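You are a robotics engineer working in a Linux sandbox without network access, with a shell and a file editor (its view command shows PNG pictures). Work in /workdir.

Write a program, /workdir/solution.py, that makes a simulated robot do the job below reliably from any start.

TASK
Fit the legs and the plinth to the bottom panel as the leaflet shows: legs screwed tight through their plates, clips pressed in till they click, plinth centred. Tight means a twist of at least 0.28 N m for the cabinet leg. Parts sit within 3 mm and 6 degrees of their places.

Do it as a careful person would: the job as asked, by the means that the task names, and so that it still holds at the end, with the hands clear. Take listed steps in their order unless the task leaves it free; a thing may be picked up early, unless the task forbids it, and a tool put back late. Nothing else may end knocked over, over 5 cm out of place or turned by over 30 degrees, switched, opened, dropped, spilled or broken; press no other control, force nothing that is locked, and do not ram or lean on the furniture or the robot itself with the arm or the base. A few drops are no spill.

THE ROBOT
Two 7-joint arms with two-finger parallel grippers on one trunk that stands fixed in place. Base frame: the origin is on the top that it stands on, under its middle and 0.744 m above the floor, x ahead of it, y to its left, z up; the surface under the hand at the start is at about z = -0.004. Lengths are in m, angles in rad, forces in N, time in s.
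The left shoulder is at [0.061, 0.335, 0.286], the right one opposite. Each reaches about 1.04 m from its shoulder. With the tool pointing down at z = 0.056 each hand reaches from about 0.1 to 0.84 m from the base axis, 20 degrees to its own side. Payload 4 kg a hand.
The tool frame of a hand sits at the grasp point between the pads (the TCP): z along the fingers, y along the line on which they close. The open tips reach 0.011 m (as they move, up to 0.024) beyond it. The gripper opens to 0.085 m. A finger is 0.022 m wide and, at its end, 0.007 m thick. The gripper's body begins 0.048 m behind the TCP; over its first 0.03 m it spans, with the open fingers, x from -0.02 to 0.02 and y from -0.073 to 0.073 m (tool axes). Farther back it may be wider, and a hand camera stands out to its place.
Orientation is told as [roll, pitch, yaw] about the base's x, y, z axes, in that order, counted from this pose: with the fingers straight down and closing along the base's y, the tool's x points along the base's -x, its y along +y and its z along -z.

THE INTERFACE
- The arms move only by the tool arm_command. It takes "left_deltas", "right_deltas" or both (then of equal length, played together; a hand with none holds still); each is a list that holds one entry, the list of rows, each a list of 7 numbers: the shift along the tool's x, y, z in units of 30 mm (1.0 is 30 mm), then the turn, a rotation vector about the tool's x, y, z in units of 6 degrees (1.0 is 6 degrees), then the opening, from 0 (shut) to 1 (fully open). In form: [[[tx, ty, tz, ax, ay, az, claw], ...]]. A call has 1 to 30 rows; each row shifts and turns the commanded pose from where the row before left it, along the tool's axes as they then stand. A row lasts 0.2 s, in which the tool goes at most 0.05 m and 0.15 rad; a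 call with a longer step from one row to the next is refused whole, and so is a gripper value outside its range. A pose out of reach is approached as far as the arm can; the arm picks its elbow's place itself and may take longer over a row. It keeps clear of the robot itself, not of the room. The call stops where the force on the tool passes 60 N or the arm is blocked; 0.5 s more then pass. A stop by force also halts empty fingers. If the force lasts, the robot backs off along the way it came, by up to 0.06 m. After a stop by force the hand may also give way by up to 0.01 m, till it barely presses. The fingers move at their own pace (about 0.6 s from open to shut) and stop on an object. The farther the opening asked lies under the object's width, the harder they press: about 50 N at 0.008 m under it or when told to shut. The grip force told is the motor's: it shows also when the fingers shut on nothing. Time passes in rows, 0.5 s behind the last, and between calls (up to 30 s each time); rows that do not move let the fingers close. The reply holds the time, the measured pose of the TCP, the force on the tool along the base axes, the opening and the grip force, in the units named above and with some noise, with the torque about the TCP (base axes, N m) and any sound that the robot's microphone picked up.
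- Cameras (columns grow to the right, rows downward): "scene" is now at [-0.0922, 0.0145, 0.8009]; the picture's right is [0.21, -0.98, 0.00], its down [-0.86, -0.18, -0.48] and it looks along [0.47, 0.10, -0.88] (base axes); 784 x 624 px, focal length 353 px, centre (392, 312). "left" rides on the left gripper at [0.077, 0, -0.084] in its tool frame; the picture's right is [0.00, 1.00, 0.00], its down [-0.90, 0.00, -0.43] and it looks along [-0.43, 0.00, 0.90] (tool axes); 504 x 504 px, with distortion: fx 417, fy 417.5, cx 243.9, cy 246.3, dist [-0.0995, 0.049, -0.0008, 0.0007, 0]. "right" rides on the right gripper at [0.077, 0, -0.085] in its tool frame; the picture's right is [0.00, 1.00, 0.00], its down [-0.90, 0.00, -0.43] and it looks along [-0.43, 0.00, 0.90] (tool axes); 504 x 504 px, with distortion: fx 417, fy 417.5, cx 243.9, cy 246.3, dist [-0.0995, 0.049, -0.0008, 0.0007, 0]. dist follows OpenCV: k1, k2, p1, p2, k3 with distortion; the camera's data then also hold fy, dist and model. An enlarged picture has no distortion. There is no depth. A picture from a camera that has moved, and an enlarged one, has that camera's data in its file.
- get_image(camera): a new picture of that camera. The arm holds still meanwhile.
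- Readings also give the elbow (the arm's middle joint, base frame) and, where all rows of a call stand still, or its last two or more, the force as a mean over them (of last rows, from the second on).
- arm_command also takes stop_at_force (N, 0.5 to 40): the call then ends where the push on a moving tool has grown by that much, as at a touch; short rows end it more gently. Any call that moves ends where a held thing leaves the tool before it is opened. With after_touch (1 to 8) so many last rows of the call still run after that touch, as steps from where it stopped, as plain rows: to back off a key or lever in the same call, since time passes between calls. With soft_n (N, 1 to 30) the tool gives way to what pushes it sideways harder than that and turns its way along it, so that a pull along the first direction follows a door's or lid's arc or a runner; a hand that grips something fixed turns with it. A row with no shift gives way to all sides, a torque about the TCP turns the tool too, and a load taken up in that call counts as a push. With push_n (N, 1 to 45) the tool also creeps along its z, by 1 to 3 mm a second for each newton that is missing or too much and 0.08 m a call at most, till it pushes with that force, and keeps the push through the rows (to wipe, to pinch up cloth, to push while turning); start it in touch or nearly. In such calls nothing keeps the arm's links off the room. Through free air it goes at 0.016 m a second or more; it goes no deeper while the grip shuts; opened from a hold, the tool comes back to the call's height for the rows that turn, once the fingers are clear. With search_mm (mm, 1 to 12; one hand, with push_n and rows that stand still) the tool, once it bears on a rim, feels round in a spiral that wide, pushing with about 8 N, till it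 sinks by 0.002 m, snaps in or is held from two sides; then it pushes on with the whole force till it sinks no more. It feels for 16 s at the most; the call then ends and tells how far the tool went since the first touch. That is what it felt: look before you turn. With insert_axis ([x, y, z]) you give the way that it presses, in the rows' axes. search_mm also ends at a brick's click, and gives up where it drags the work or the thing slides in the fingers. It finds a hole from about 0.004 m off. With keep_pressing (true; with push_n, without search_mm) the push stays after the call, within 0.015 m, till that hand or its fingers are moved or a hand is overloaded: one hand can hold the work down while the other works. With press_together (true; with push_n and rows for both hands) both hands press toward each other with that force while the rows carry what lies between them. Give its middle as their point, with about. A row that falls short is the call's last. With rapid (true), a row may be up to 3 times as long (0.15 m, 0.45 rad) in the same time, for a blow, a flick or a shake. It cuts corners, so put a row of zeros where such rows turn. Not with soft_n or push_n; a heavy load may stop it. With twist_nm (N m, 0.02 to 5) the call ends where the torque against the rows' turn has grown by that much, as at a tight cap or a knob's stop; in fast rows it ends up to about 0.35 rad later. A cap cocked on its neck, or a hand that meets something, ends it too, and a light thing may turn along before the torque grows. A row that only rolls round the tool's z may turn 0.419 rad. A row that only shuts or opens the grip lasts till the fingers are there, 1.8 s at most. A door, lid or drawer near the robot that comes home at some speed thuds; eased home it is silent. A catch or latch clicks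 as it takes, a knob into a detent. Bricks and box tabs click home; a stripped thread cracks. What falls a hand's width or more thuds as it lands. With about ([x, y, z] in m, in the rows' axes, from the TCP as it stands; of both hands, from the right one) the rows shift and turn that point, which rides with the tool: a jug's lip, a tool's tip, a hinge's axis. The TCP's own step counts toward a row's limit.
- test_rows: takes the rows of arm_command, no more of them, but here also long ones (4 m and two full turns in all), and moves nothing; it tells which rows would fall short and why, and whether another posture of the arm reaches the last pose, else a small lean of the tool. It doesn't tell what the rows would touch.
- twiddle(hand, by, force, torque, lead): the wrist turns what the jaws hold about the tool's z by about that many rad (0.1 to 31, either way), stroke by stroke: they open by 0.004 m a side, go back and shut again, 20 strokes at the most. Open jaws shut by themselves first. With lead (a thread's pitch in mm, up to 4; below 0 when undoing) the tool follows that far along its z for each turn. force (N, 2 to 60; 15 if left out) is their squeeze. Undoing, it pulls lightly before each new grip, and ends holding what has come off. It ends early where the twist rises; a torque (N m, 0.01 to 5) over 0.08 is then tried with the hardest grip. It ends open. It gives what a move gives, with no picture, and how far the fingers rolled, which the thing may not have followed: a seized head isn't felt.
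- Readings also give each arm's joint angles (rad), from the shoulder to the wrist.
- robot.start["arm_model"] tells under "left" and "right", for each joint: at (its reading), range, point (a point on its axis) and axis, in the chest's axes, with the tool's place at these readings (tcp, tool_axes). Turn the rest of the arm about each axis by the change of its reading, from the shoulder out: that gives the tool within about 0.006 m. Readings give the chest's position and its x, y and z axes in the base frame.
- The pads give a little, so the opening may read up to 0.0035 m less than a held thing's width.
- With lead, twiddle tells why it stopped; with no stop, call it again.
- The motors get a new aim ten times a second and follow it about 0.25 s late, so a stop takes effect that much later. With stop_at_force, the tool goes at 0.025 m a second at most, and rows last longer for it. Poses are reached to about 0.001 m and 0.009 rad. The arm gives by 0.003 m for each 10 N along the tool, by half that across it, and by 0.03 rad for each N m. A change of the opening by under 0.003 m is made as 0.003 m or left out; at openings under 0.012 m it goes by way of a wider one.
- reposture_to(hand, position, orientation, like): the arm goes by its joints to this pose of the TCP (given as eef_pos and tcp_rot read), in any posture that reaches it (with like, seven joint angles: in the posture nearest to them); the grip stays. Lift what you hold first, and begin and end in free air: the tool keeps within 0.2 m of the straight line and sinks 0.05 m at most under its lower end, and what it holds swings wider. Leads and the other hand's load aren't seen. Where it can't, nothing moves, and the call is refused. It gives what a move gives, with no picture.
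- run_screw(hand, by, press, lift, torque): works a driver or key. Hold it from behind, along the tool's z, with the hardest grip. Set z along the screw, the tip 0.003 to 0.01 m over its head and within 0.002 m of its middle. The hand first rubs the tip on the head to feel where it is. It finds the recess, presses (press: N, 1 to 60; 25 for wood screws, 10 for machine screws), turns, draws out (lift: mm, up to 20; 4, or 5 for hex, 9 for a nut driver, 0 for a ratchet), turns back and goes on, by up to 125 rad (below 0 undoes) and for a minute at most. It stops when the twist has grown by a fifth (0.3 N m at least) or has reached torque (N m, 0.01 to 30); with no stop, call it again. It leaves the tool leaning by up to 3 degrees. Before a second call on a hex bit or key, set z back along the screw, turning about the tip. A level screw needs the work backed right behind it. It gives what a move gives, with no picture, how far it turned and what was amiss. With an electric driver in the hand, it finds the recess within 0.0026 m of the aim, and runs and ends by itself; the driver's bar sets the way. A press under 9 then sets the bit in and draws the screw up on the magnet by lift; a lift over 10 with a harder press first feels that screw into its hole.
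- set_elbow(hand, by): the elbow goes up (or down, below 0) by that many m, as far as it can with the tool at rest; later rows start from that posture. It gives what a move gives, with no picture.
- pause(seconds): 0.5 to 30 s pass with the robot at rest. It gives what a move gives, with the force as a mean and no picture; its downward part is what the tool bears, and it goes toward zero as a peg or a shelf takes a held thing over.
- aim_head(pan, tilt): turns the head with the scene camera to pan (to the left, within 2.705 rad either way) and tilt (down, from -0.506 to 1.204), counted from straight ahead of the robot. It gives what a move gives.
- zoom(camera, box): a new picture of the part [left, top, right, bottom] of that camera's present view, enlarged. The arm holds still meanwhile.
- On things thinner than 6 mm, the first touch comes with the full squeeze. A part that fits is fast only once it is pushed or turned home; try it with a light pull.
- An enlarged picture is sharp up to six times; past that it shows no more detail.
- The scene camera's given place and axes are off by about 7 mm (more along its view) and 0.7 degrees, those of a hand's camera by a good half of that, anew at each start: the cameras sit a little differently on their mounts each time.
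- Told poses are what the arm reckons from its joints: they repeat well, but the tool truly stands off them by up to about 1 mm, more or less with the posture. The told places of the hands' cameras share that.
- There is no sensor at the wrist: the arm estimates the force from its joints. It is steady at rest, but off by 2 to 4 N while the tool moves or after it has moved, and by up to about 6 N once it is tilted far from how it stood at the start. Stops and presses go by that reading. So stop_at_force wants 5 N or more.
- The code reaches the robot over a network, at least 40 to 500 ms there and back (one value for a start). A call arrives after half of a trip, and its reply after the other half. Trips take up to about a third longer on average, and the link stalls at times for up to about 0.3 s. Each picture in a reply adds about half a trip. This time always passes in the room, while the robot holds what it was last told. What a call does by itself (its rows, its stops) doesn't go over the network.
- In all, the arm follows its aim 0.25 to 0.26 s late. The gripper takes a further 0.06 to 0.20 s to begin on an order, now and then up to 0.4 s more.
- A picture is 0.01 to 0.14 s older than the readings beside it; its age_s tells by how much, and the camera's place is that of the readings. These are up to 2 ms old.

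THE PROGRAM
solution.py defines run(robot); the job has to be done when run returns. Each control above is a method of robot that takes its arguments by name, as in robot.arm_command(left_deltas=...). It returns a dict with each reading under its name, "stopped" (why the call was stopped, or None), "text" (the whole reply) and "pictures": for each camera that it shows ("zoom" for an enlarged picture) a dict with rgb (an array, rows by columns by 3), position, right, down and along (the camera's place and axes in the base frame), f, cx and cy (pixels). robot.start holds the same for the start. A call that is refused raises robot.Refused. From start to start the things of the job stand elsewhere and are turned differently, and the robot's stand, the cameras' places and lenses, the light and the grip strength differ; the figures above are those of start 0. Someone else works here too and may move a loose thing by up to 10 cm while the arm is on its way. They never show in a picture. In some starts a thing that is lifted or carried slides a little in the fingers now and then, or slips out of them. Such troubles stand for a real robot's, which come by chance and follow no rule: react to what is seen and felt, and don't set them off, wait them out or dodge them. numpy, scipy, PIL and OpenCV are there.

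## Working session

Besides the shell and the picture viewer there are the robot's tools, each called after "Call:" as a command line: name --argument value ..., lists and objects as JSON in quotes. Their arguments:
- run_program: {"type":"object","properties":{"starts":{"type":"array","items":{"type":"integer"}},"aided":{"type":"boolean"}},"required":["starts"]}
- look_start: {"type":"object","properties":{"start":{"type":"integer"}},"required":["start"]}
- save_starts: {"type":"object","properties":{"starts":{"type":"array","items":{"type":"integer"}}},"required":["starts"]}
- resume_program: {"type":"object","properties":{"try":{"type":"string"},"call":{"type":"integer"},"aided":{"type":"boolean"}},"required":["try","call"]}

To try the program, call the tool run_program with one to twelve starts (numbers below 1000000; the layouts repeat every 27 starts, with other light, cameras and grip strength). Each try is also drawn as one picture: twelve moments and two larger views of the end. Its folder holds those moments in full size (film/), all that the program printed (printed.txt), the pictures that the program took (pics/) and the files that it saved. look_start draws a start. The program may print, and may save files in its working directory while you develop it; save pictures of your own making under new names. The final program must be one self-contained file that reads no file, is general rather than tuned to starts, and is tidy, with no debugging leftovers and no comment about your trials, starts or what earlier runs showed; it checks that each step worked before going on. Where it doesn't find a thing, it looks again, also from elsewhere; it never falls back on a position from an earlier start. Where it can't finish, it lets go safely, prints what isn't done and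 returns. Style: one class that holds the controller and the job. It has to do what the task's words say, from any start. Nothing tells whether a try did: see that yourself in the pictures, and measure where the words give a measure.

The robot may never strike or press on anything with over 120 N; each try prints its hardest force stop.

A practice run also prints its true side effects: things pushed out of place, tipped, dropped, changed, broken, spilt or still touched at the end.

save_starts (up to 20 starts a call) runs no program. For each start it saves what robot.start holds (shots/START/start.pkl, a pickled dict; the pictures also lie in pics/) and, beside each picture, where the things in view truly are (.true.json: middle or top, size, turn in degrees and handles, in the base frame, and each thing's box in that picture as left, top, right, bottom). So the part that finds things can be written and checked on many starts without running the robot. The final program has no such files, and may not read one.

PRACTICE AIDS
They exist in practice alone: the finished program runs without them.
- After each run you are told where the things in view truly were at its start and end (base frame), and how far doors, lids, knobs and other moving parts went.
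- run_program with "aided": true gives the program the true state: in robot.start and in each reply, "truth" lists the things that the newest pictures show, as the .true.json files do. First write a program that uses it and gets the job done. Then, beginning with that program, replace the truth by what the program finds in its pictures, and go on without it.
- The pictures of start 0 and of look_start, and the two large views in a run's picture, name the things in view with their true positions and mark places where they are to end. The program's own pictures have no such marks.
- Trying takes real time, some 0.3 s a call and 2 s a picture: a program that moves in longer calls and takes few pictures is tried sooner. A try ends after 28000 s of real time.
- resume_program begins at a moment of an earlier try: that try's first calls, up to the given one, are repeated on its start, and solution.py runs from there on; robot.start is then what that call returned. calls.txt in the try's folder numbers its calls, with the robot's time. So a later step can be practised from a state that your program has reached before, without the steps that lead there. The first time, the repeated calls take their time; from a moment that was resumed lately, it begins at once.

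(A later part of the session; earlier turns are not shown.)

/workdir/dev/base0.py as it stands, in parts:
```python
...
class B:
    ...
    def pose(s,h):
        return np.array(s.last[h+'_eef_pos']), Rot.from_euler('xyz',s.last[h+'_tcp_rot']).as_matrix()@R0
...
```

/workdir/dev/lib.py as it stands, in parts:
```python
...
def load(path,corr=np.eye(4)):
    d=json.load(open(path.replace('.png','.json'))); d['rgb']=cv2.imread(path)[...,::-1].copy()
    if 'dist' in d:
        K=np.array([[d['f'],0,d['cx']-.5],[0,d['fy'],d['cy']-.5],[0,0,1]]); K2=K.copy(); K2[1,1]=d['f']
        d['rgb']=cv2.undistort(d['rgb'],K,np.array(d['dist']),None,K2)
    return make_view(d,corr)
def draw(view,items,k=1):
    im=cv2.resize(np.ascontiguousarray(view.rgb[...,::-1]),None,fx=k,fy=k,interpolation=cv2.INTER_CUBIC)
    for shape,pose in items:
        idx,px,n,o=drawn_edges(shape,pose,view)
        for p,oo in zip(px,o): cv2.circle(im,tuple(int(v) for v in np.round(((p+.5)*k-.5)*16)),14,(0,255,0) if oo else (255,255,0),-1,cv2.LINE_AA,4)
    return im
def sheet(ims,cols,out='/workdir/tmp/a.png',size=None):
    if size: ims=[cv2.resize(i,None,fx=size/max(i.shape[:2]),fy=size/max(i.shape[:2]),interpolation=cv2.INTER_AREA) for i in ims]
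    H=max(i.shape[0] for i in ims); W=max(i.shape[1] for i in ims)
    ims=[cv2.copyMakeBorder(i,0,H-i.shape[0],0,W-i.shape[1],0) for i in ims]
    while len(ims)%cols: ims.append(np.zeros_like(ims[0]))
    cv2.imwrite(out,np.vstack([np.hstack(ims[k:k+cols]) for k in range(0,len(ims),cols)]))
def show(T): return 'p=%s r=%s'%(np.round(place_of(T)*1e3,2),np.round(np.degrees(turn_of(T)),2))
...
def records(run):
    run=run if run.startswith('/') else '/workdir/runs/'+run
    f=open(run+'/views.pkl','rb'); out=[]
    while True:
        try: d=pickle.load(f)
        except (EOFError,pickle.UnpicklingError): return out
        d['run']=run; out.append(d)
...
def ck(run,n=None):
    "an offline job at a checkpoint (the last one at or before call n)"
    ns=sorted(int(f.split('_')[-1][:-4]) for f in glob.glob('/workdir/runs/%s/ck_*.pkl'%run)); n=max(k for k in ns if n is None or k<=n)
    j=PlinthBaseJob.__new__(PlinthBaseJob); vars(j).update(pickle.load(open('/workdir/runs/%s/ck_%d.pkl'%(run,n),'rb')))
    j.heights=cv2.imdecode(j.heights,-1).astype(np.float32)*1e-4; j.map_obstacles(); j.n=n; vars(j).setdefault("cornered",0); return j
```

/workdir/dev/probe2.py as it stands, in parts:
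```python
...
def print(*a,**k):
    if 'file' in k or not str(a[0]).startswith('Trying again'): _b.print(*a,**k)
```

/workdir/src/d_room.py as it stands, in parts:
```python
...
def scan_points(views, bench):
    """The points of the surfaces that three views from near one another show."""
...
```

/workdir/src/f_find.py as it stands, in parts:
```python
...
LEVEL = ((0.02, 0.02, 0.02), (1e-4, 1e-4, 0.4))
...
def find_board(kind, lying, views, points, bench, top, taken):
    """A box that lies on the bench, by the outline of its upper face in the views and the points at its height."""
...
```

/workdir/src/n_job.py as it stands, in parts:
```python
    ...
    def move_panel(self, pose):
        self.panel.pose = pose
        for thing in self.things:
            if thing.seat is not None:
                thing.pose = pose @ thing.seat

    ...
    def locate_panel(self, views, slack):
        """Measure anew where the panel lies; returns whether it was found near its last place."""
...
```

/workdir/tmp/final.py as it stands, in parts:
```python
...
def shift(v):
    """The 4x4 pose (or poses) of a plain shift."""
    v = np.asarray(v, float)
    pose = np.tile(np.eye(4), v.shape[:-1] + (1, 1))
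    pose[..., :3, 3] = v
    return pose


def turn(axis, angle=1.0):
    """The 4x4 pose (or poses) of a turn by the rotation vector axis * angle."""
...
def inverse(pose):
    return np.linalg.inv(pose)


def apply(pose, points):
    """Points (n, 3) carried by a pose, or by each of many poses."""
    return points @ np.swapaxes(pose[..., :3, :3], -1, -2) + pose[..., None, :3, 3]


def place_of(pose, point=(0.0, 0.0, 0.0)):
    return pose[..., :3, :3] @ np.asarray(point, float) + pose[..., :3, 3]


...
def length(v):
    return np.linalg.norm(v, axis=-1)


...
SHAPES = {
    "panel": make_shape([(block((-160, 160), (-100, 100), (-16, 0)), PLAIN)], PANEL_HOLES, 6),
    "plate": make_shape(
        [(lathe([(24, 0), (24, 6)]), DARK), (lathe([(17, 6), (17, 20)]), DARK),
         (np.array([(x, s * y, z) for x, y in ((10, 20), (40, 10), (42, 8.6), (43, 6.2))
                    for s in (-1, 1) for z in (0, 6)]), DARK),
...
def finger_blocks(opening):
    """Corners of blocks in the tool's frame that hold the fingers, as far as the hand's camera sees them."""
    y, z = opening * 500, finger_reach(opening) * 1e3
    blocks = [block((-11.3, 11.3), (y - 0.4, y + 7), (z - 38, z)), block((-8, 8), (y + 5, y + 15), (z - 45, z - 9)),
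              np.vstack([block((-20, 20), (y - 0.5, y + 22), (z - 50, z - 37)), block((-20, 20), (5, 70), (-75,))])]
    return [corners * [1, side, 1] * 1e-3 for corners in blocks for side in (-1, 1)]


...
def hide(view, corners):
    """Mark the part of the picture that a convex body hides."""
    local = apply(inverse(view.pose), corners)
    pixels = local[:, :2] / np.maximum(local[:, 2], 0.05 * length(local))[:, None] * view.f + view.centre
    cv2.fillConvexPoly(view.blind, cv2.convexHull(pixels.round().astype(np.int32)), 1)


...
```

```bash
cd /workdir; cat dev/lib.py | head -70; python3 - <<'E'
import cv2,json,glob,numpy as np
for run,out in(('048_start122','a'),('048_start129','b')):
    fs=sorted(glob.glob(f'runs/{run}/pics/*_zoom.json'),key=lambda f:int(f.split('/')[-1].split('_')[0]))
    z=[f for f in fs if json.load(open(f))['f']>500]
    z=z[-18:] if out=='a' else [f for f in z if 1100<int(f.split('/')[-1].split('_')[0])<1600][-30:-12]
    ims=[]
    for f in z:
        im=cv2.resize(cv2.imread(f[:-4]+'png'),(220,220)); cv2.putText(im,f.split('/')[-1][:4],(3,15),0,0.5,(0,0,255),1); ims.append(im)
    cv2.imwrite(f'tmp/{out}.png',np.vstack([np.hstack(ims[i:i+6]) for i in (0,6,12)]))
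E
```

```text
# Notes (dev only)
Leaflet: 1 panel, 2 4x plates (tails outward, along panel's long axis), 3 4x legs, 4 2x clips, 5 plinth into clips.
Arms = Kinova Gen3 on table at (0.06,+-0.33); Robotiq 2F85. shots/N has start.pkl + truth for 27 layouts (23 has no truth).
import glob,json,pickle,sys,time,os
_S=''.join(open(_f).read() for _f in sorted(glob.glob('/workdir/src/*.py'))); open('/workdir/tmp/all.py','w').write(_S)
exec(compile(_S,'/workdir/tmp/all.py','exec'))
np.set_printoptions(precision=4,suppress=True,linewidth=170)
def load(path,corr=np.eye(4)):
    d=json.load(open(path.replace('.png','.json'))); d['rgb']=cv2.imread(path)[...,::-1].copy()
    if 'dist' in d:
        K=np.array([[d['f'],0,d['cx']-.5],[0,d['fy'],d['cy']-.5],[0,0,1]]); K2=K.copy(); K2[1,1]=d['f']
        d['rgb']=cv2.undistort(d['rgb'],K,np.array(d['dist']),None,K2)
    return make_view(d,corr)
def draw(view,items,k=1):
    im=cv2.resize(np.ascontiguousarray(view.rgb[...,::-1]),None,fx=k,fy=k,interpolation=cv2.INTER_CUBIC)
    for shape,pose in items:
        idx,px,n,o=drawn_edges(shape,pose,view)
        for p,oo in zip(px,o): cv2.circle(im,tuple(int(v) for v in np.round(((p+.5)*k-.5)*16)),14,(0,255,0) if oo else (255,255,0),-1,cv2.LINE_AA,4)
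    return im
def sheet(ims,cols,out='/workdir/tmp/a.png',size=None):
    if size: ims=[cv2.resize(i,None,fx=size/max(i.shape[:2]),fy=size/max(i.shape[:2]),interpolation=cv2.INTER_AREA) for i in ims]
    H=max(i.shape[0] for i in ims); W=max(i.shape[1] for i in ims)
    ims=[cv2.copyMakeBorder(i,0,H-i.shape[0],0,W-i.shape[1],0) for i in ims]
    while len(ims)%cols: ims.append(np.zeros_like(ims[0]))
    cv2.imwrite(out,np.vstack([np.hstack(ims[k:k+cols]) for k in range(0,len(ims),cols)]))
def show(T): return 'p=%s r=%s'%(np.round(place_of(T)*1e3,2),np.round(np.degrees(turn_of(T)),2))
M0=shift([0.0767,-0.0005,-0.0833]); M0[:3,:3]=np.c_[[0,1,0],unit(np.array([-0.9025,0,-0.4307])),unit(np.array([-0.4307,0,0.9025]))]
def records(run):
    run=run if run.startswith('/') else '/workdir/runs/'+run
    f=open(run+'/views.pkl','rb'); out=[]
    while True:
        try: d=pickle.load(f)
        except (EOFError,pickle.UnpicklingError): return out
        d['run']=run; out.append(d)
def unpack(d):
    v=load(d['run']+'/'+d['file'])
    for a,b in d.items(): setattr(v,a,b)
    v.blind=cv2.imdecode(d['blind'],0); return v
def offline(d):
    "a job object in the state of a recorded view"
    s=int(d['run'].split('start')[-1])%27
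    j=PlinthBaseJob(SimpleNamespace(start=pickle.load(open(f'/workdir/shots/{s}/start.pkl','rb'))))
    j.state.update(d['state']); j.bench=d['bench']; j.top=d['top']; j.mount=d['mount']; j.told_mount=d['told']
    j.things=[SimpleNamespace(**p) for p in d['parts']]; j.held={h:(SimpleNamespace(**x) if x else None) for h,x in d['held'].items()}
    return j
KIND={'bottom panel':'panel','leg plate':'plate','cabinet leg':'leg','plinth clip':'clip','plinth board':'plinth'}
def centre_of(kind): c=SHAPES[kind].corners; return (c.min(0)+c.max(0))/2
def upright_truth(t): k=KIND[t['name']]; return shift(t['centre'])@turn(Z,np.radians(t['yaw']))@shift(-centre_of(k))
DATA=sorted([os.path.basename(r) for r in glob.glob('/workdir/runs/01[012]_start*') if not r.endswith(('010_start0','011_start23'))],key=lambda r:int(r.split('start')[1]))
def scans_of(run):
    R=records(run)[9:]; S=[[unpack(d) for d in R[i:i+3]] for i in range(0,len(R)-2,3)]
    return [s for s in S if s[0].pose[2,3]>0.36],[s for s in S if s[0].pose[2,3]<=0.36],R[0]['bench'],all_truth(run)
def map_image(H,bench,u,truth=(),k=330):
    g=np.moveaxis(np.mgrid[0:int(0.8*k),0:int(1.5*k)],0,-1)/k
    P=(bench.back-g[...,:1])*bench.way+(u+0.75-g[...,1:])*bench.along
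    im=cv2.applyColorMap((np.sqrt(H[cell_of(P)].clip(0)/0.28)*255).astype(np.uint8),cv2.COLORMAP_TURBO)
    for t in truth:
        c=np.array(t['centre'])
        if KIND.get(t['name']) in('plate','leg','clip'): cv2.circle(im,(int((u+0.75-c@bench.along)*k),int((bench.back-c@bench.way)*k)),3,(255,255,255),1)
    return im
def all_truth(run):
    tr=pickle.load(open('/workdir/runs/'+run+'/truth.pkl','rb')) if os.path.exists('/workdir/runs/'+run+'/truth.pkl') else []
    for f in glob.glob('/workdir/shots/%d/pics/*.true.json'%(int(run.split('start')[1])%27)): tr+=json.load(open(f))['things']
    return list({(t['name'],tuple(t['centre'])):t for t in tr if 'centre' in t}.values())
def world(run,seated=('plate','leg')):
    "an offline job with the recorded stock, the given kinds already in their seats"
    import copy
    if '_W' not in globals(): globals()['_W']=pickle.load(open('/workdir/tmp/worlds.pkl','rb'))
    j=offline(records(run)[9]); j.things,j.heights,j.top=copy.deepcopy(_W[run]); j.panel=j.things[0]
    j.top=[x for x in all_truth(run) if x['name']=='bottom panel'][0]['foot_top_z'][0]; j.panel.pose[2,3]=j.top+0.016
    for kind in RESTING:
        for p in sorted(j.loose(kind),key=lambda p:-p.merit)[len(SEATS[kind]):]: j.forget(p)
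    for p in j.things:
```

View /workdir/tmp/a.png

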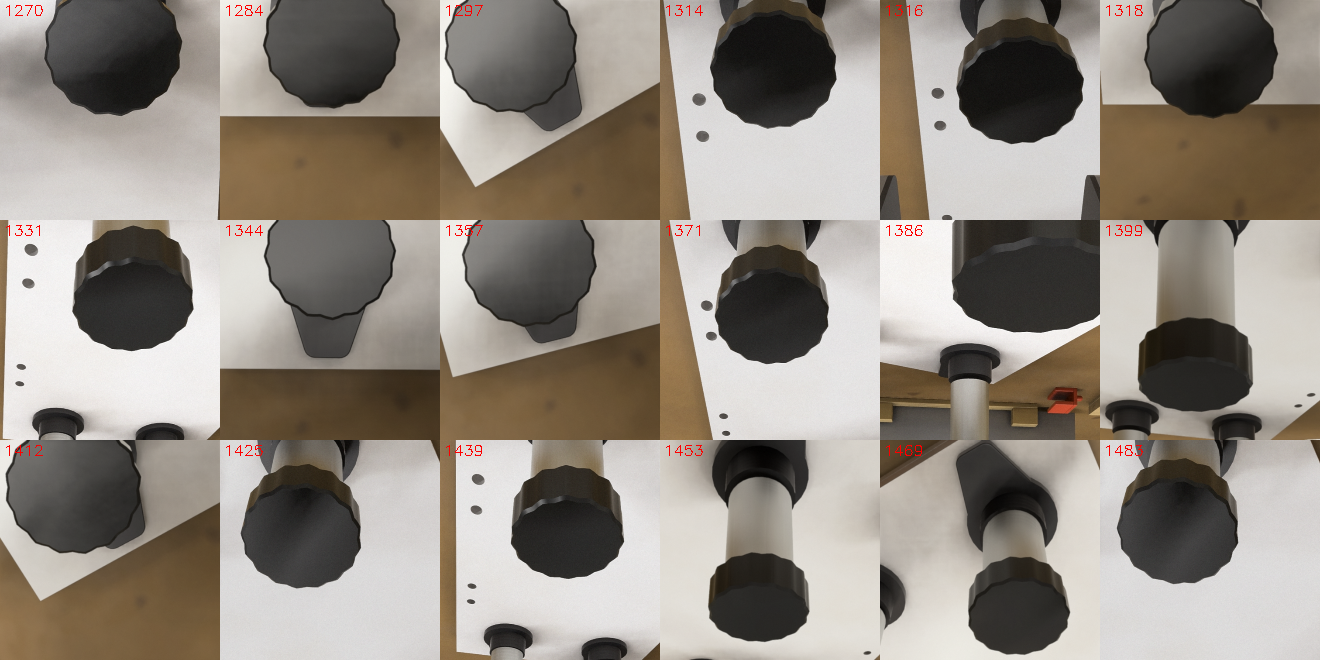

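```bash
cd /workdir && python3 - <<'E'
import ast,glob
S=''.join(open(f).read() for f in sorted(glob.glob('src/*.py')))
T=ast.parse(S)
for n in T.body:
    if isinstance(n,ast.FunctionDef) and n.name in('refit','fit_pose','find_board','face_panel','score_shifts','slack_in','prepared','make_thing','grid','edge_maps','best_guesses','score_poses','polish','drawn_edges'):
        print(ast.get_source_segment(S,n)); print()
E
grep -n "^SHOVES\|^SLIDING\|^LEVEL\|^FLOATING\|^NEARLY\|^TWISTS\|^LEG_HOLDS\|^PROUD" -A2 src/*.py | cut -c1-200; sed -n 70,200p dev/lib.py
```

```text
def drawn_edges(shape, pose, view):
    """The shape's edge points in a picture: numbers, pixels, normals, and whether they are on the outline."""
    eye = place_of(inverse(pose) @ view.pose)
    index = visible_edges(shape, eye)
    index = index[in_sight(view, project(view, apply(pose, shape.edge[index])))]
    points = shape.edge[index]
    pixels = project(view, apply(pose, points))
    along = unit(project(view, apply(pose, points + 0.1 * shape.along[index])) - pixels)
    sight = unit(points - eye)
    side = 4e-4 * unit(np.cross(sight, shape.along[index]))
    outline = ~(crossed(shape.solids, points + side + 0.4 * sight, eye)
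                & crossed(shape.solids, points - side + 0.4 * sight, eye))
    return index, pixels, along[:, ::-1] * [1, -1], outline

def fit_pose(shape, pose, views, spans=(4, 3, 2, 1.2, 0.8, 0.6), slack=None):
    """Draw the shape's edges on to those in the pictures, looking as far as the spans (mm) say.

    slack is the 6x6 stiffness that ties the pose (shift and turn in its own frame) to the first guess.
    Returns the pose and the share of the edges that were found in place.
    """
    guess = pose
    slack = np.diag([0.02 ** -2] * 3 + [0.4 ** -2] * 3) if slack is None else slack
    share = 0.0
    for span in np.array(spans) * 1e-3:
        off = inverse(guess) @ pose
        matrix, vector = slack.copy(), -slack @ np.r_[place_of(off), turn_of(off)]
        found = total = 0.0
        for view in views:
            index, pixels, normals, outline = drawn_edges(shape, pose, view)
            if len(index) < 8:
                continue
            points = shape.edge[index]
            scale = view.f / length(apply(pose, points) - place_of(view.pose)).mean()
            reach = max(span * scale, 2.5)
            offset, contrast = find_edges(view.soft, pixels, normals, reach)
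            worth = np.where(outline, 1.0, 0.5)
            window = reach * (0.4 + 250 * max(span - 0.003, 0))
            trust = contrast ** 2 / (contrast ** 2 + 0.04 ** 2) / (1 + (offset / window) ** 2) ** 2
            moves = ([np.broadcast_to(axis, points.shape) for axis in np.eye(3)]
                     + [np.cross(axis, points) for axis in np.eye(3)])
            slopes = np.stack([((project(view, apply(pose, points + 1e-5 * move)) - pixels) * normals).sum(1) * 1e5
                               for move in moves], 1)
            weighted = slopes.T * worth * trust / reach ** 2
            matrix += weighted @ slopes
            vector += weighted @ offset
            found, total = found + worth @ trust, total + worth.sum()
        if total == 0:
            return guess, 0.0
        step = np.linalg.solve(matrix, vector)
        pose, share = pose @ shift(step[:3]) @ turn(step[3:]), found / max(total, 40)
    return pose, share

def edge_maps(image):
    """For eight directions, how near each pixel is to an edge across it."""
    image = (image - 0.8 * cv2.GaussianBlur(image, (0, 0), 2)) * np.float32([1.3, 2.2, 1.6])
    across, down = (cv2.Sobel(image, cv2.CV_32F, k, 1 - k, scale=0.25) for k in (1, 0))
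    cosine, sine = (across ** 2 - down ** 2).sum(2), (2 * across * down).sum(2)
    power = np.hypot(cosine, sine) + 1e-9
    maps = []
    for angle in np.arange(8) * np.pi / 4:
        agree = ((cosine * np.cos(angle) + sine * np.sin(angle)) / power).clip(0) ** 2
        spread = cv2.dilate((agree * power / (power + 0.12 ** 2)).astype(np.float32), np.ones((3, 3)))
        maps.append(cv2.GaussianBlur(spread, (0, 0), 0.8))
    return np.array(maps)

def score_shifts(maps, zoom, view, points, layers, shifts):
    """For each shift of the points, the mean of the maps' values under them."""
    pixels = (project(view, points.astype(np.float32) + shifts[:, None].astype(np.float32)) + 0.5) * zoom
    column, row = np.moveaxis(pixels.astype(int), -1, 0)
    return maps[layers, row.clip(0, maps.shape[1] - 1), column.clip(0, maps.shape[2] - 1)].mean(1)

def grid(*spans, step):
    """Shifts in steps, up to each span either way."""
    return block(*[np.arange(-(span // step), span // step + 1) * step for span in spans])

def make_thing(kind, pose, merit=1.0, share=1.0):
    """A thing on the bench. Once it is put in, seat is its pose in the panel's frame; once it holds, it is fast."""
    return SimpleNamespace(kind=kind, pose=pose, share=share, merit=merit, seat=None, fast=False,
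                           tries=0, turned=0.0, pushes=0)

def slack_in(frame, shifts, turns):
    """The slack for fitting a pose, from how far it may shift and turn along the axes that it is given in."""
    axes = np.kron(np.eye(2), frame[:3, :3])
    return axes.T @ np.diag(np.r_[shifts, turns] ** -2.0) @ axes

def find_board(kind, lying, views, points, bench, top, taken):
    """A box that lies on the bench, by the outline of its upper face in the views and the points at its height."""
    shape, cell = SHAPES[kind], 0.003
    corners = apply(lying, shape.corners)
    half, height = np.ptp(corners, axis=0)[:2] / 2, top + np.ptp(corners[:, 2])
    frame = (shift(points.mean(0) @ bench.along * bench.along + (bench.back - BENCH_DEPTH / 2) * bench.way + height * Z)
             @ turn(Z, heading(bench.way)) @ shift([-140 * cell, -270 * cell, 0]))
    spots = apply(frame, np.moveaxis(np.mgrid[:280, :540, :1], 0, -1)[:, :, 0] * cell)
    evidence, count = 0, 0.3
    for view in views:
        pixels = project(view, spots)
        seen = cv2.erode(in_sight(view, pixels).astype(np.float32), np.ones((5, 5)))
        evidence += seen * edge_maps(sample(cv2.GaussianBlur(view.colour, (0, 0), 1), pixels))
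        count += seen
    local = apply(inverse(frame), points)
    filled = np.histogramdd(local, (np.arange(281) * cell, np.arange(541) * cell, (-0.016, 0.016, 0.035, 0.1)))[0]
    filled = cv2.blur((filled > 0).astype(np.float32), (13, 13))
    evidence *= np.where(filled[..., 0] > 0.06, 1, 0.6) * (filled[..., 2] < 0.2) / count
    for thing in taken:
        local = apply(inverse(thing.pose), spots)[..., :2]
        evidence[:, (np.abs(local) < SHAPES[thing.kind].corners.max(0)[:2] + 0.005).all(-1)] = 0
    evidence = np.pad(evidence, ((0, 0), (66, 66), (66, 66)))
    rim = np.array([[(s, t), (1, 0)] if first else [(t, s), (0, 1)]
                    for first in (0, 1) for s in (-1, 1)
                    for t in np.linspace(-0.95, 0.95, int(half[first] / 0.01) + 3)])
    best, yaws = np.zeros(spots.shape[:2]), np.zeros(spots.shape[:2])
    for yaw in np.arange(150) * np.pi / 150:
        axes = turn(Z, yaw)[:2, :2].T
        offsets = (rim[:, 0] * half @ axes / cell).round().astype(int) + 66
        score = sum(evidence[layer, i:i + best.shape[0], j:j + best.shape[1]]
                    for (i, j), layer in zip(offsets, direction_layers((rim[:, 1] @ axes)[:, ::-1]))) / len(rim)
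        yaws, best = np.where(score > best, yaw, yaws), np.maximum(score, best)
    peak = np.unravel_index(best.argmax(), best.shape)
    upper = (corners.min(0) + corners.max(0)) / 2 + np.ptp(corners[:, 2]) / 2 * Z
    pose = shift(spots[peak]) @ turn(Z, yaws[peak] + heading(bench.way)) @ shift(-upper) @ lying
    useful = best_views(views, shape, pose, 8)
    return make_thing(kind, fit_pose(shape, pose, useful, (6, 4, 3, 3), slack_in(pose, *LEVEL))[0], best.max())

def face_panel(pose, views):
    """The panel's pose, turned half round if the clips' holes are on its other side."""
    holes = np.array(PANEL_HOLES)[-4:, :3] * 1e-3
    poses, depth = pose @ turn(Z, [0, np.pi]), 0
    for view in views:
        dips = cv2.dilate(cv2.morphologyEx(view.colour[..., 0], cv2.MORPH_BLACKHAT, np.ones((9, 9))), np.ones((5, 5)))
        pixels = project(view, apply(poses, holes))
        depth += (sample(dips, pixels).clip(0, 0.3) * in_sight(view, pixels)).sum(1)
    return poses[depth.argmax()]

def refit(kind, before, nudges, views, slack, maps=()):
    """The part that fits close views best, and the colour maps if any, starting from the pose under each nudge."""
    def fit(guess, spans=(3, 2, 1.5, 1.5)):
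        pose, share = fit_pose(SHAPES[kind], guess, views, spans, slack_in(guess, *slack))
        return make_thing(kind, pose, share + 0.5 * rate_part(SHAPES[kind], pose, maps), share)

    part = max(fit(before), fit(before, (1.5, 1.5, 1.5)), key=lambda other: other.merit)
    for _ in range(3):
        best = max(map(fit, nudges @ part.pose),
                   key=lambda other: other.merit - 3 * length(place_of(other.pose - part.pose)))
        if best.merit < part.merit + 0.02:
            break
        part = best
    part.pose = fit(part.pose, (1, 0.7, 0.6, 0.6)).pose
    if kind == "plinth":
        # Its long edges do not tell where it is along its length.
        part.pose = part.pose @ shift(place_of(inverse(part.pose) @ before) * X)
    return part

def polish(part, views):
    """Fit the part again from poses round the one found, for as long as that gives a better fit."""
    for _ in range(3):
        pivot, sight = middle(part), unit(middle(part) - place_of(views[0].pose))
        ways = np.array([X, -X, Y, -Y, 2 * sight, -2 * sight])
        nudges = [*turn(0.2 * unit(ways)), *shift(0.004 * ways)]
        best = max((fit_part(part.kind, shift(pivot) @ nudge @ shift(-pivot) @ part.pose, views, 3)
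                    for nudge in nudges), key=lambda other: other.merit)
        if best.merit < part.merit + 0.015:
            break
        part = best
    return part

def prepared(view, bench, things):
    """The view with the maps that the search for parts needs."""
    zoom = min(1.0, place_of(view.pose)[2] / view.f / 0.0012)
    return SimpleNamespace(**vars(view), zoom=zoom, suits=colour_maps(view, bench, things),
                           edges=edge_maps(scaled(view.colour, zoom)))

src/d_room.py:11:LEVELS = np.array([6, 10, 14, 16, 19, 22, 25, 28, 32, 36, 40, 44, 52, 64, 82, 92, 104, 125, 155, 195, 240, 280]) * 1e-3
src/d_room.py-12-
src/d_room.py-13-
--
src/f_find.py:5:LEVEL = ((0.02, 0.02, 0.02), (1e-4, 1e-4, 0.4))
src/f_find.py:6:SLIDING = ((0.004, 0.004, 1e-5), (1e-4, 1e-4, 0.04))
src/f_find.py:7:FLOATING = ((0.004, 0.004, 0.004), (1e-4, 1e-4, 0.04))
src/f_find.py:8:NEARLY = ((0.002, 0.002, 0.002), (0.04, 0.04, 0.04))
src/f_find.py:9:SHOVES = shift(grid(0.0041, 0.0041, 0, step=0.004))
src/f_find.py-10-SLIPS = np.vstack([shift(grid(0.0061, 0, 0.0061, step=0.003)), turn(Y, [-0.5, -0.3, -0.12, 0.12, 0.3, 0.5])])
src/f_find.py-11-SLIDES = np.vstack([*shift(grid(0.0101, 0, 0.0101, step=0.005))[:, None] @ turn(Y, [-0.25, 0, 0.25]),
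--
src/g_grasps.py:39:LEG_HOLDS = make_grasps([((0, 0, 57), 0 * Z, tilt, 41.4, abs(tilt) / 100, True) for tilt in range(-70, 71, 10)])
src/g_grasps.py:40:TWISTS = make_grasps([((0, 0, 52), 0 * Z, tilt, 41.4, abs(tilt) / 12, True) for tilt in (0, -10, 10, -20, 20, 30)])
src/g_grasps.py-41-CLIP_HOLDS = make_grasps([((0, 0, 17), bearing * Z, tilt, width, abs(tilt) / 30 + bearing / 90, True)
src/g_grasps.py-42-                          for bearing, width in ((0, 19), (90, 34)) for tilt in range(-40, 61, 10)])
--
src/g_grasps.py:55:PROUD = {"plate": 0.0, "leg": 0.004, "clip": 0.001, "plinth": 0.0}
src/g_grasps.py-56-# The offsets from its seat at which a part is tried, one after the other.
src/g_grasps.py-57-AROUND = shift(lathe([(0.0015, 0), (0.003, 0)], sides=6))
    for p in j.things:
        if p.kind in RESTING:
            if p.kind=='leg': p.pose=rolled_level(p.pose)
            sunk=j.top-apply(p.pose,SHAPES[p.kind].corners)[:,2].min(); p.pose=shift(sunk*(sunk>-0.006)*Z)@p.pose
    for kind in seated:
        for p,s in zip(j.loose(kind),SEATS[kind]): p.seat=s; p.fast=True
    j.move_panel(j.panel.pose); return j
def top_view(j,k=400,label=''):
    H=j.heights.copy()
    for p in j.things: stamp(H,SHAPES[p.kind],shift(-j.top*Z)@p.pose)
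    b=j.bench; u=place_of(j.panel.pose)@b.along
    im=map_image(H,b,u,(),k); at=lambda c:(int((u+0.75-c@b.along)*k),int((b.back-c@b.way)*k))
    for a in j.arm.values(): cv2.circle(im,at(a.points[0]),int(0.05*k),(255,255,255),-1)
    cv2.circle(im,at(0*X),int(0.05*k),(128,128,128),-1)
    for c in apply(j.panel.pose,CLIP_SEATS): cv2.circle(im,at(c),4,(0,0,255),-1)
    for p in j.loose('clip'): cv2.arrowedLine(im,at(middle(p)),at(middle(p)+0.06*p.pose[:3,2]),(0,0,255),2,tipLength=0.3)
    cv2.putText(im,label,(4,20),0,0.7,(255,255,255),2); return im
def why_not(j,hand,tool,width,play):
    near=length(place_of(tool,-0.31*Z)-j.arm[hand].points[1])
    if tool[2,2]>-0.3 or abs(tool[2,1])>0.53: return ' '
    balls=np.vstack([hand_balls(width+2*play),hand_balls(width)[PAD_BALLS]]); balls[:,3]+=0.004*(balls[:,3]>0.01)
    B=carried_balls(balls,tool[None])
    if field_gap(j.field,B-[0,0,j.top,0]).min()<0: return 't'
    if ball_gap(B,MAST_BALLS)[0]<0: return 'm'
    if j.room_gap(B)[0]<0: return '_' if (B[0,:,2]-B[0,:,3]).min()<j.top+0.001 else 'w'
    if j.hand_gap(balls,tool[None])[0]<0: return 'c'
    if near>0.73: return 'f'
    if near<0.23: return 'n'
    path=np.stack([lifted(tool,HOVER),tool])[None]
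    c=j.best_posture(hand,path)[1][0]
    if c<np.inf: return str(min(int(c),9))
    a,room=solve_posture(j.arm[hand],np.repeat(path[0],5,0),np.tile(SWINGS,2)); room=room.reshape(2,5).min(0)
    if room.max()<0.03: return 'j'
    return 'a'
def ck(run,n=None):
    "an offline job at a checkpoint (the last one at or before call n)"
    ns=sorted(int(f.split('_')[-1][:-4]) for f in glob.glob('/workdir/runs/%s/ck_*.pkl'%run)); n=max(k for k in ns if n is None or k<=n)
    j=PlinthBaseJob.__new__(PlinthBaseJob); vars(j).update(pickle.load(open('/workdir/runs/%s/ck_%d.pkl'%(run,n),'rb')))
    j.heights=cv2.imdecode(j.heights,-1).astype(np.float32)*1e-4; j.map_obstacles(); j.n=n; vars(j).setdefault("cornered",0); return j
```

```bash
cd /workdir && export OMP_NUM_THREADS=1 && cat > dev/t90.py <<'E'
exec(open('/workdir/dev/lib.py').read())
log=lambda *a:None
j=ck('049_start122',520)
print(j.n)
corr=inverse(j.told_mount['left'])@j.mount['left']
views=[load(f'/workdir/runs/048_start122/pics/{n}_zoom.png',corr) for n in (1487,1489,1491)]
for v in views:
    v.tool=v.pose@inverse(j.mount['left'])
    for c in finger_blocks(0.085): hide(v,apply(v.tool,c))
T=shift([0.332,0.412,0.008])@turn(Z,np.radians(-68))
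rng=np.random.default_rng(0); res={}
t=time.time()
for k in range(150):
    g=T@shift(rng.uniform(-1,1,3)*[0.03,0.03,0.01])@turn(Z,rng.uniform(-.05,.05))
    j.move_panel(g); j.locate_panel(views,LEVEL); j.locate_panel(views,LEVEL)
    if j.panel.share>0.35: res[tuple(np.round(place_of(inverse(T)@j.panel.pose)*200)*5)]=(round(j.panel.share,2),j.panel.pose)
print(time.time()-t)
for k,v in sorted(res.items(),key=lambda kv:-kv[1][0]): print(k,v[0])
t=time.time(); f=find_board("panel", np.eye(4), views, scan_points(views, j.bench), j.bench, j.top, []); print(show(inverse(T)@f.pose),f.merit,time.time()-t)
sheet([draw(v,[(SHAPES['panel'],T)]) for v in views],3)
E
python3 dev/t90.py; for r in runs/04[5679]_*; do grep -A0 -B3 "^panel" $r/trace.txt | awk '/view/{w=$4} /^panel/{if(w=="scan")printf "%s ",$NF}'; echo; done
```

```text
518
11.799254655838013
(np.float64(0.0), np.float64(0.0), np.float64(5.0)) 0.78
(np.float64(25.0), np.float64(0.0), np.float64(5.0)) 0.54
(np.float64(-15.0), np.float64(0.0), np.float64(5.0)) 0.54
(np.float64(15.0), np.float64(0.0), np.float64(5.0)) 0.53
(np.float64(-20.0), np.float64(0.0), np.float64(5.0)) 0.53
(np.float64(30.0), np.float64(0.0), np.float64(5.0)) 0.51
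p=[1.12 0.41 2.78] r=[   0.    -0.  -179.9] 0.7619687914848328 0.6221818923950195
0.78 0.83 0.86 0.79 0.77 0.83 0.84 0.89 0.95 
0.69 0.73 0.79 0.77 0.80 0.79 0.75 0.96 0.94 0.97 
0.73 0.76 0.89 
0.83 0.79 0.74 0.92 0.88 0.89 0.91 0.96 0.89 0.82 
0.73 0.83 0.84 0.82 0.84 0.86 0.79 0.95 0.95 
0.75 0.86 0.86 0.87 0.86 0.86 0.88 0.98 
0.79 0.88 0.86 0.85 0.86 0.85 0.87 0.94 0.97 0.90 0.94 0.95 0.93 
0.75 0.89 0.87 0.83 0.87 0.85 0.80 0.93 
0.72 0.85 0.84 0.81 0.80 0.88 0.84 0.94 0.93 0.96 
0.81 0.90 0.88 0.89 0.90 0.88 0.89 0.95 0.98 0.98 0.96 0.99 
0.72 0.83 0.80 0.80 0.75 0.82 0.84 0.93 0.94 
0.83 0.77 0.91 0.88 0.88 0.87 0.89 0.87 0.98 
0.67 0.84 0.85 0.84 0.88 0.81 0.85 0.90 0.74 0.88 
0.70 0.86 0.85 0.86 0.87 0.80 0.84 0.95 0.92 0.95 0.97 0.95 
0.81 0.91 0.87 0.86 0.85 0.87 0.88 0.92 0.94 
0.75 0.84 0.82 0.85 0.82 0.84 0.85 0.97 
0.71 0.88 0.86 0.81 0.81 0.86 0.85 0.98 0.91 
0.67 0.74 0.75 0.77 0.80 0.74 0.77 0.84 0.90 
0.76 0.84 0.87 0.89 0.86 0.84 0.85 0.86 0.96 0.97 
0.65 0.78 0.71 0.79 0.75 0.75 0.75 0.95 
0.75 0.86 0.84 0.86 0.88 0.86 0.86 0.97 
0.72 0.83 0.82 0.05 0.83 0.78 0.05 0.79 0.79 0.04 0.81 0.82 0.80 0.20 0.76 0.77 0.87 0.88 
0.72 0.86 0.80 0.80 0.82 0.81 0.83 0.91 0.92 
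```

View /workdir/tmp/a.png

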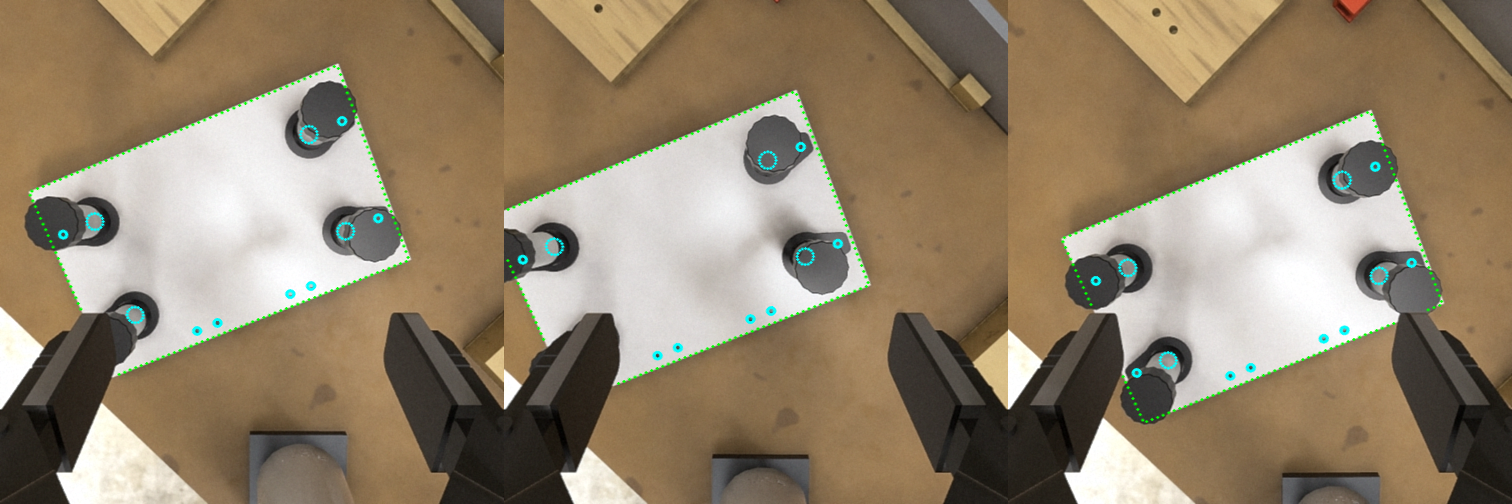

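```bash
cd /workdir && export OMP_NUM_THREADS=1 && cat dev/tw.py | head -30; cat > dev/t91.py <<'E'
"true turn of each leg (relative to the panel) between its insertion and the end"
exec(open('/workdir/dev/lib.py').read())
import re
for run in sys.argv[1:]:
    run=os.path.basename(run); first={}; last={}; y0=None
    for d in records(run):
        tr=d['truth'] or []; P=[t for t in tr if t['name']=='bottom panel']
        if not P: continue
        P=P[0]; T=shift(P['centre'])@turn(Z,np.radians(P['yaw']))
        for t in tr:
            if t['name']!='cabinet leg': continue
            c=place_of(inverse(T),t['centre'])
            if length(np.abs(c[:2])-[.112,.05])<.003 and .042<c[2]<.05:
                k=tuple(np.sign(c[:2]))
                if c[2]>.0465: first[k]=t['yaw']-P['yaw']
                last[k]=t['yaw']-P['yaw']
    print(run,'past 3 turns (deg):',[round((first[k]-last[k]+180)%360-180) for k in first],re.findall(r'with ([\d.]+) N m',open(f'/workdir/runs/{run}/printed.txt').read()))
E
python3 dev/t91.py runs/046_* runs/047_* runs/049_*
```

```text
import re,glob,sys,numpy as np
for f in sorted(sum([glob.glob('/workdir/runs/%s/trace.txt'%a) for a in sys.argv[1:]],[])):
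    out=[]
    for blk in open(f).read().split('> tighten')[1:]:
        L=blk.split('CHECKPOINT')[0].split('\n')
        S=[l.split() for l in L if l.startswith('stroke')]
        P=[float(re.search(r'r=\(([^)]*)\)',l).group(1).split()[2]) for l in L if l.startswith('panel')]
        out.append('%.1f %s/%s pan%s'%(float(S[-1][1]),S[-1][2],S[-1][3],P) if S else '-')
    print(f.split('/')[3],' | '.join(out))
046_start117 past 3 turns (deg): [22, 19, 20, 21] []
046_start123 past 3 turns (deg): [27, 26, 22, 22] []
046_start128 past 3 turns (deg): [22, 25, 21, 24] []
046_start130 past 3 turns (deg): [25, 18, 30, 15] []
046_start134 past 3 turns (deg): [26, 20, 14, 35] []
046_start135 past 3 turns (deg): [21, 23, 24, 22] []
046_start91 past 3 turns (deg): [25, 30, 31, 26] []
047_start109 past 3 turns (deg): [25, 25, -20, 20] ['0.99', '1.04', '0.94', '1.04']
047_start110 past 3 turns (deg): [24, 20, 25, 25] ['1.01', '0.95', '1.00', '1.03']
047_start111 past 3 turns (deg): [23, 27, -35, 26] ['1.00', '0.99', '0.94', '1.00']
047_start112 past 3 turns (deg): [21, 18, 25, 20] ['0.98', '1.01', '1.00', '0.99']
047_start113 past 3 turns (deg): [20, 19, 13, 22] ['0.99', '0.98', '0.93', '0.92']
047_start114 past 3 turns (deg): [18, 16, 26, 19] ['0.85', '0.93', '0.77', '0.94']
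047_start115 past 3 turns (deg): [25, 25, 30, -2] ['0.93', '0.98', '1.06', '0.98']
049_start122 past 3 turns (deg): [30, 18, 27, 33] ['0.80', '0.87', '0.80', '0.72']
049_start129 past 3 turns (deg): [28, 25, 15, 19] ['0.75', '0.85', '0.93', '0.89']
```

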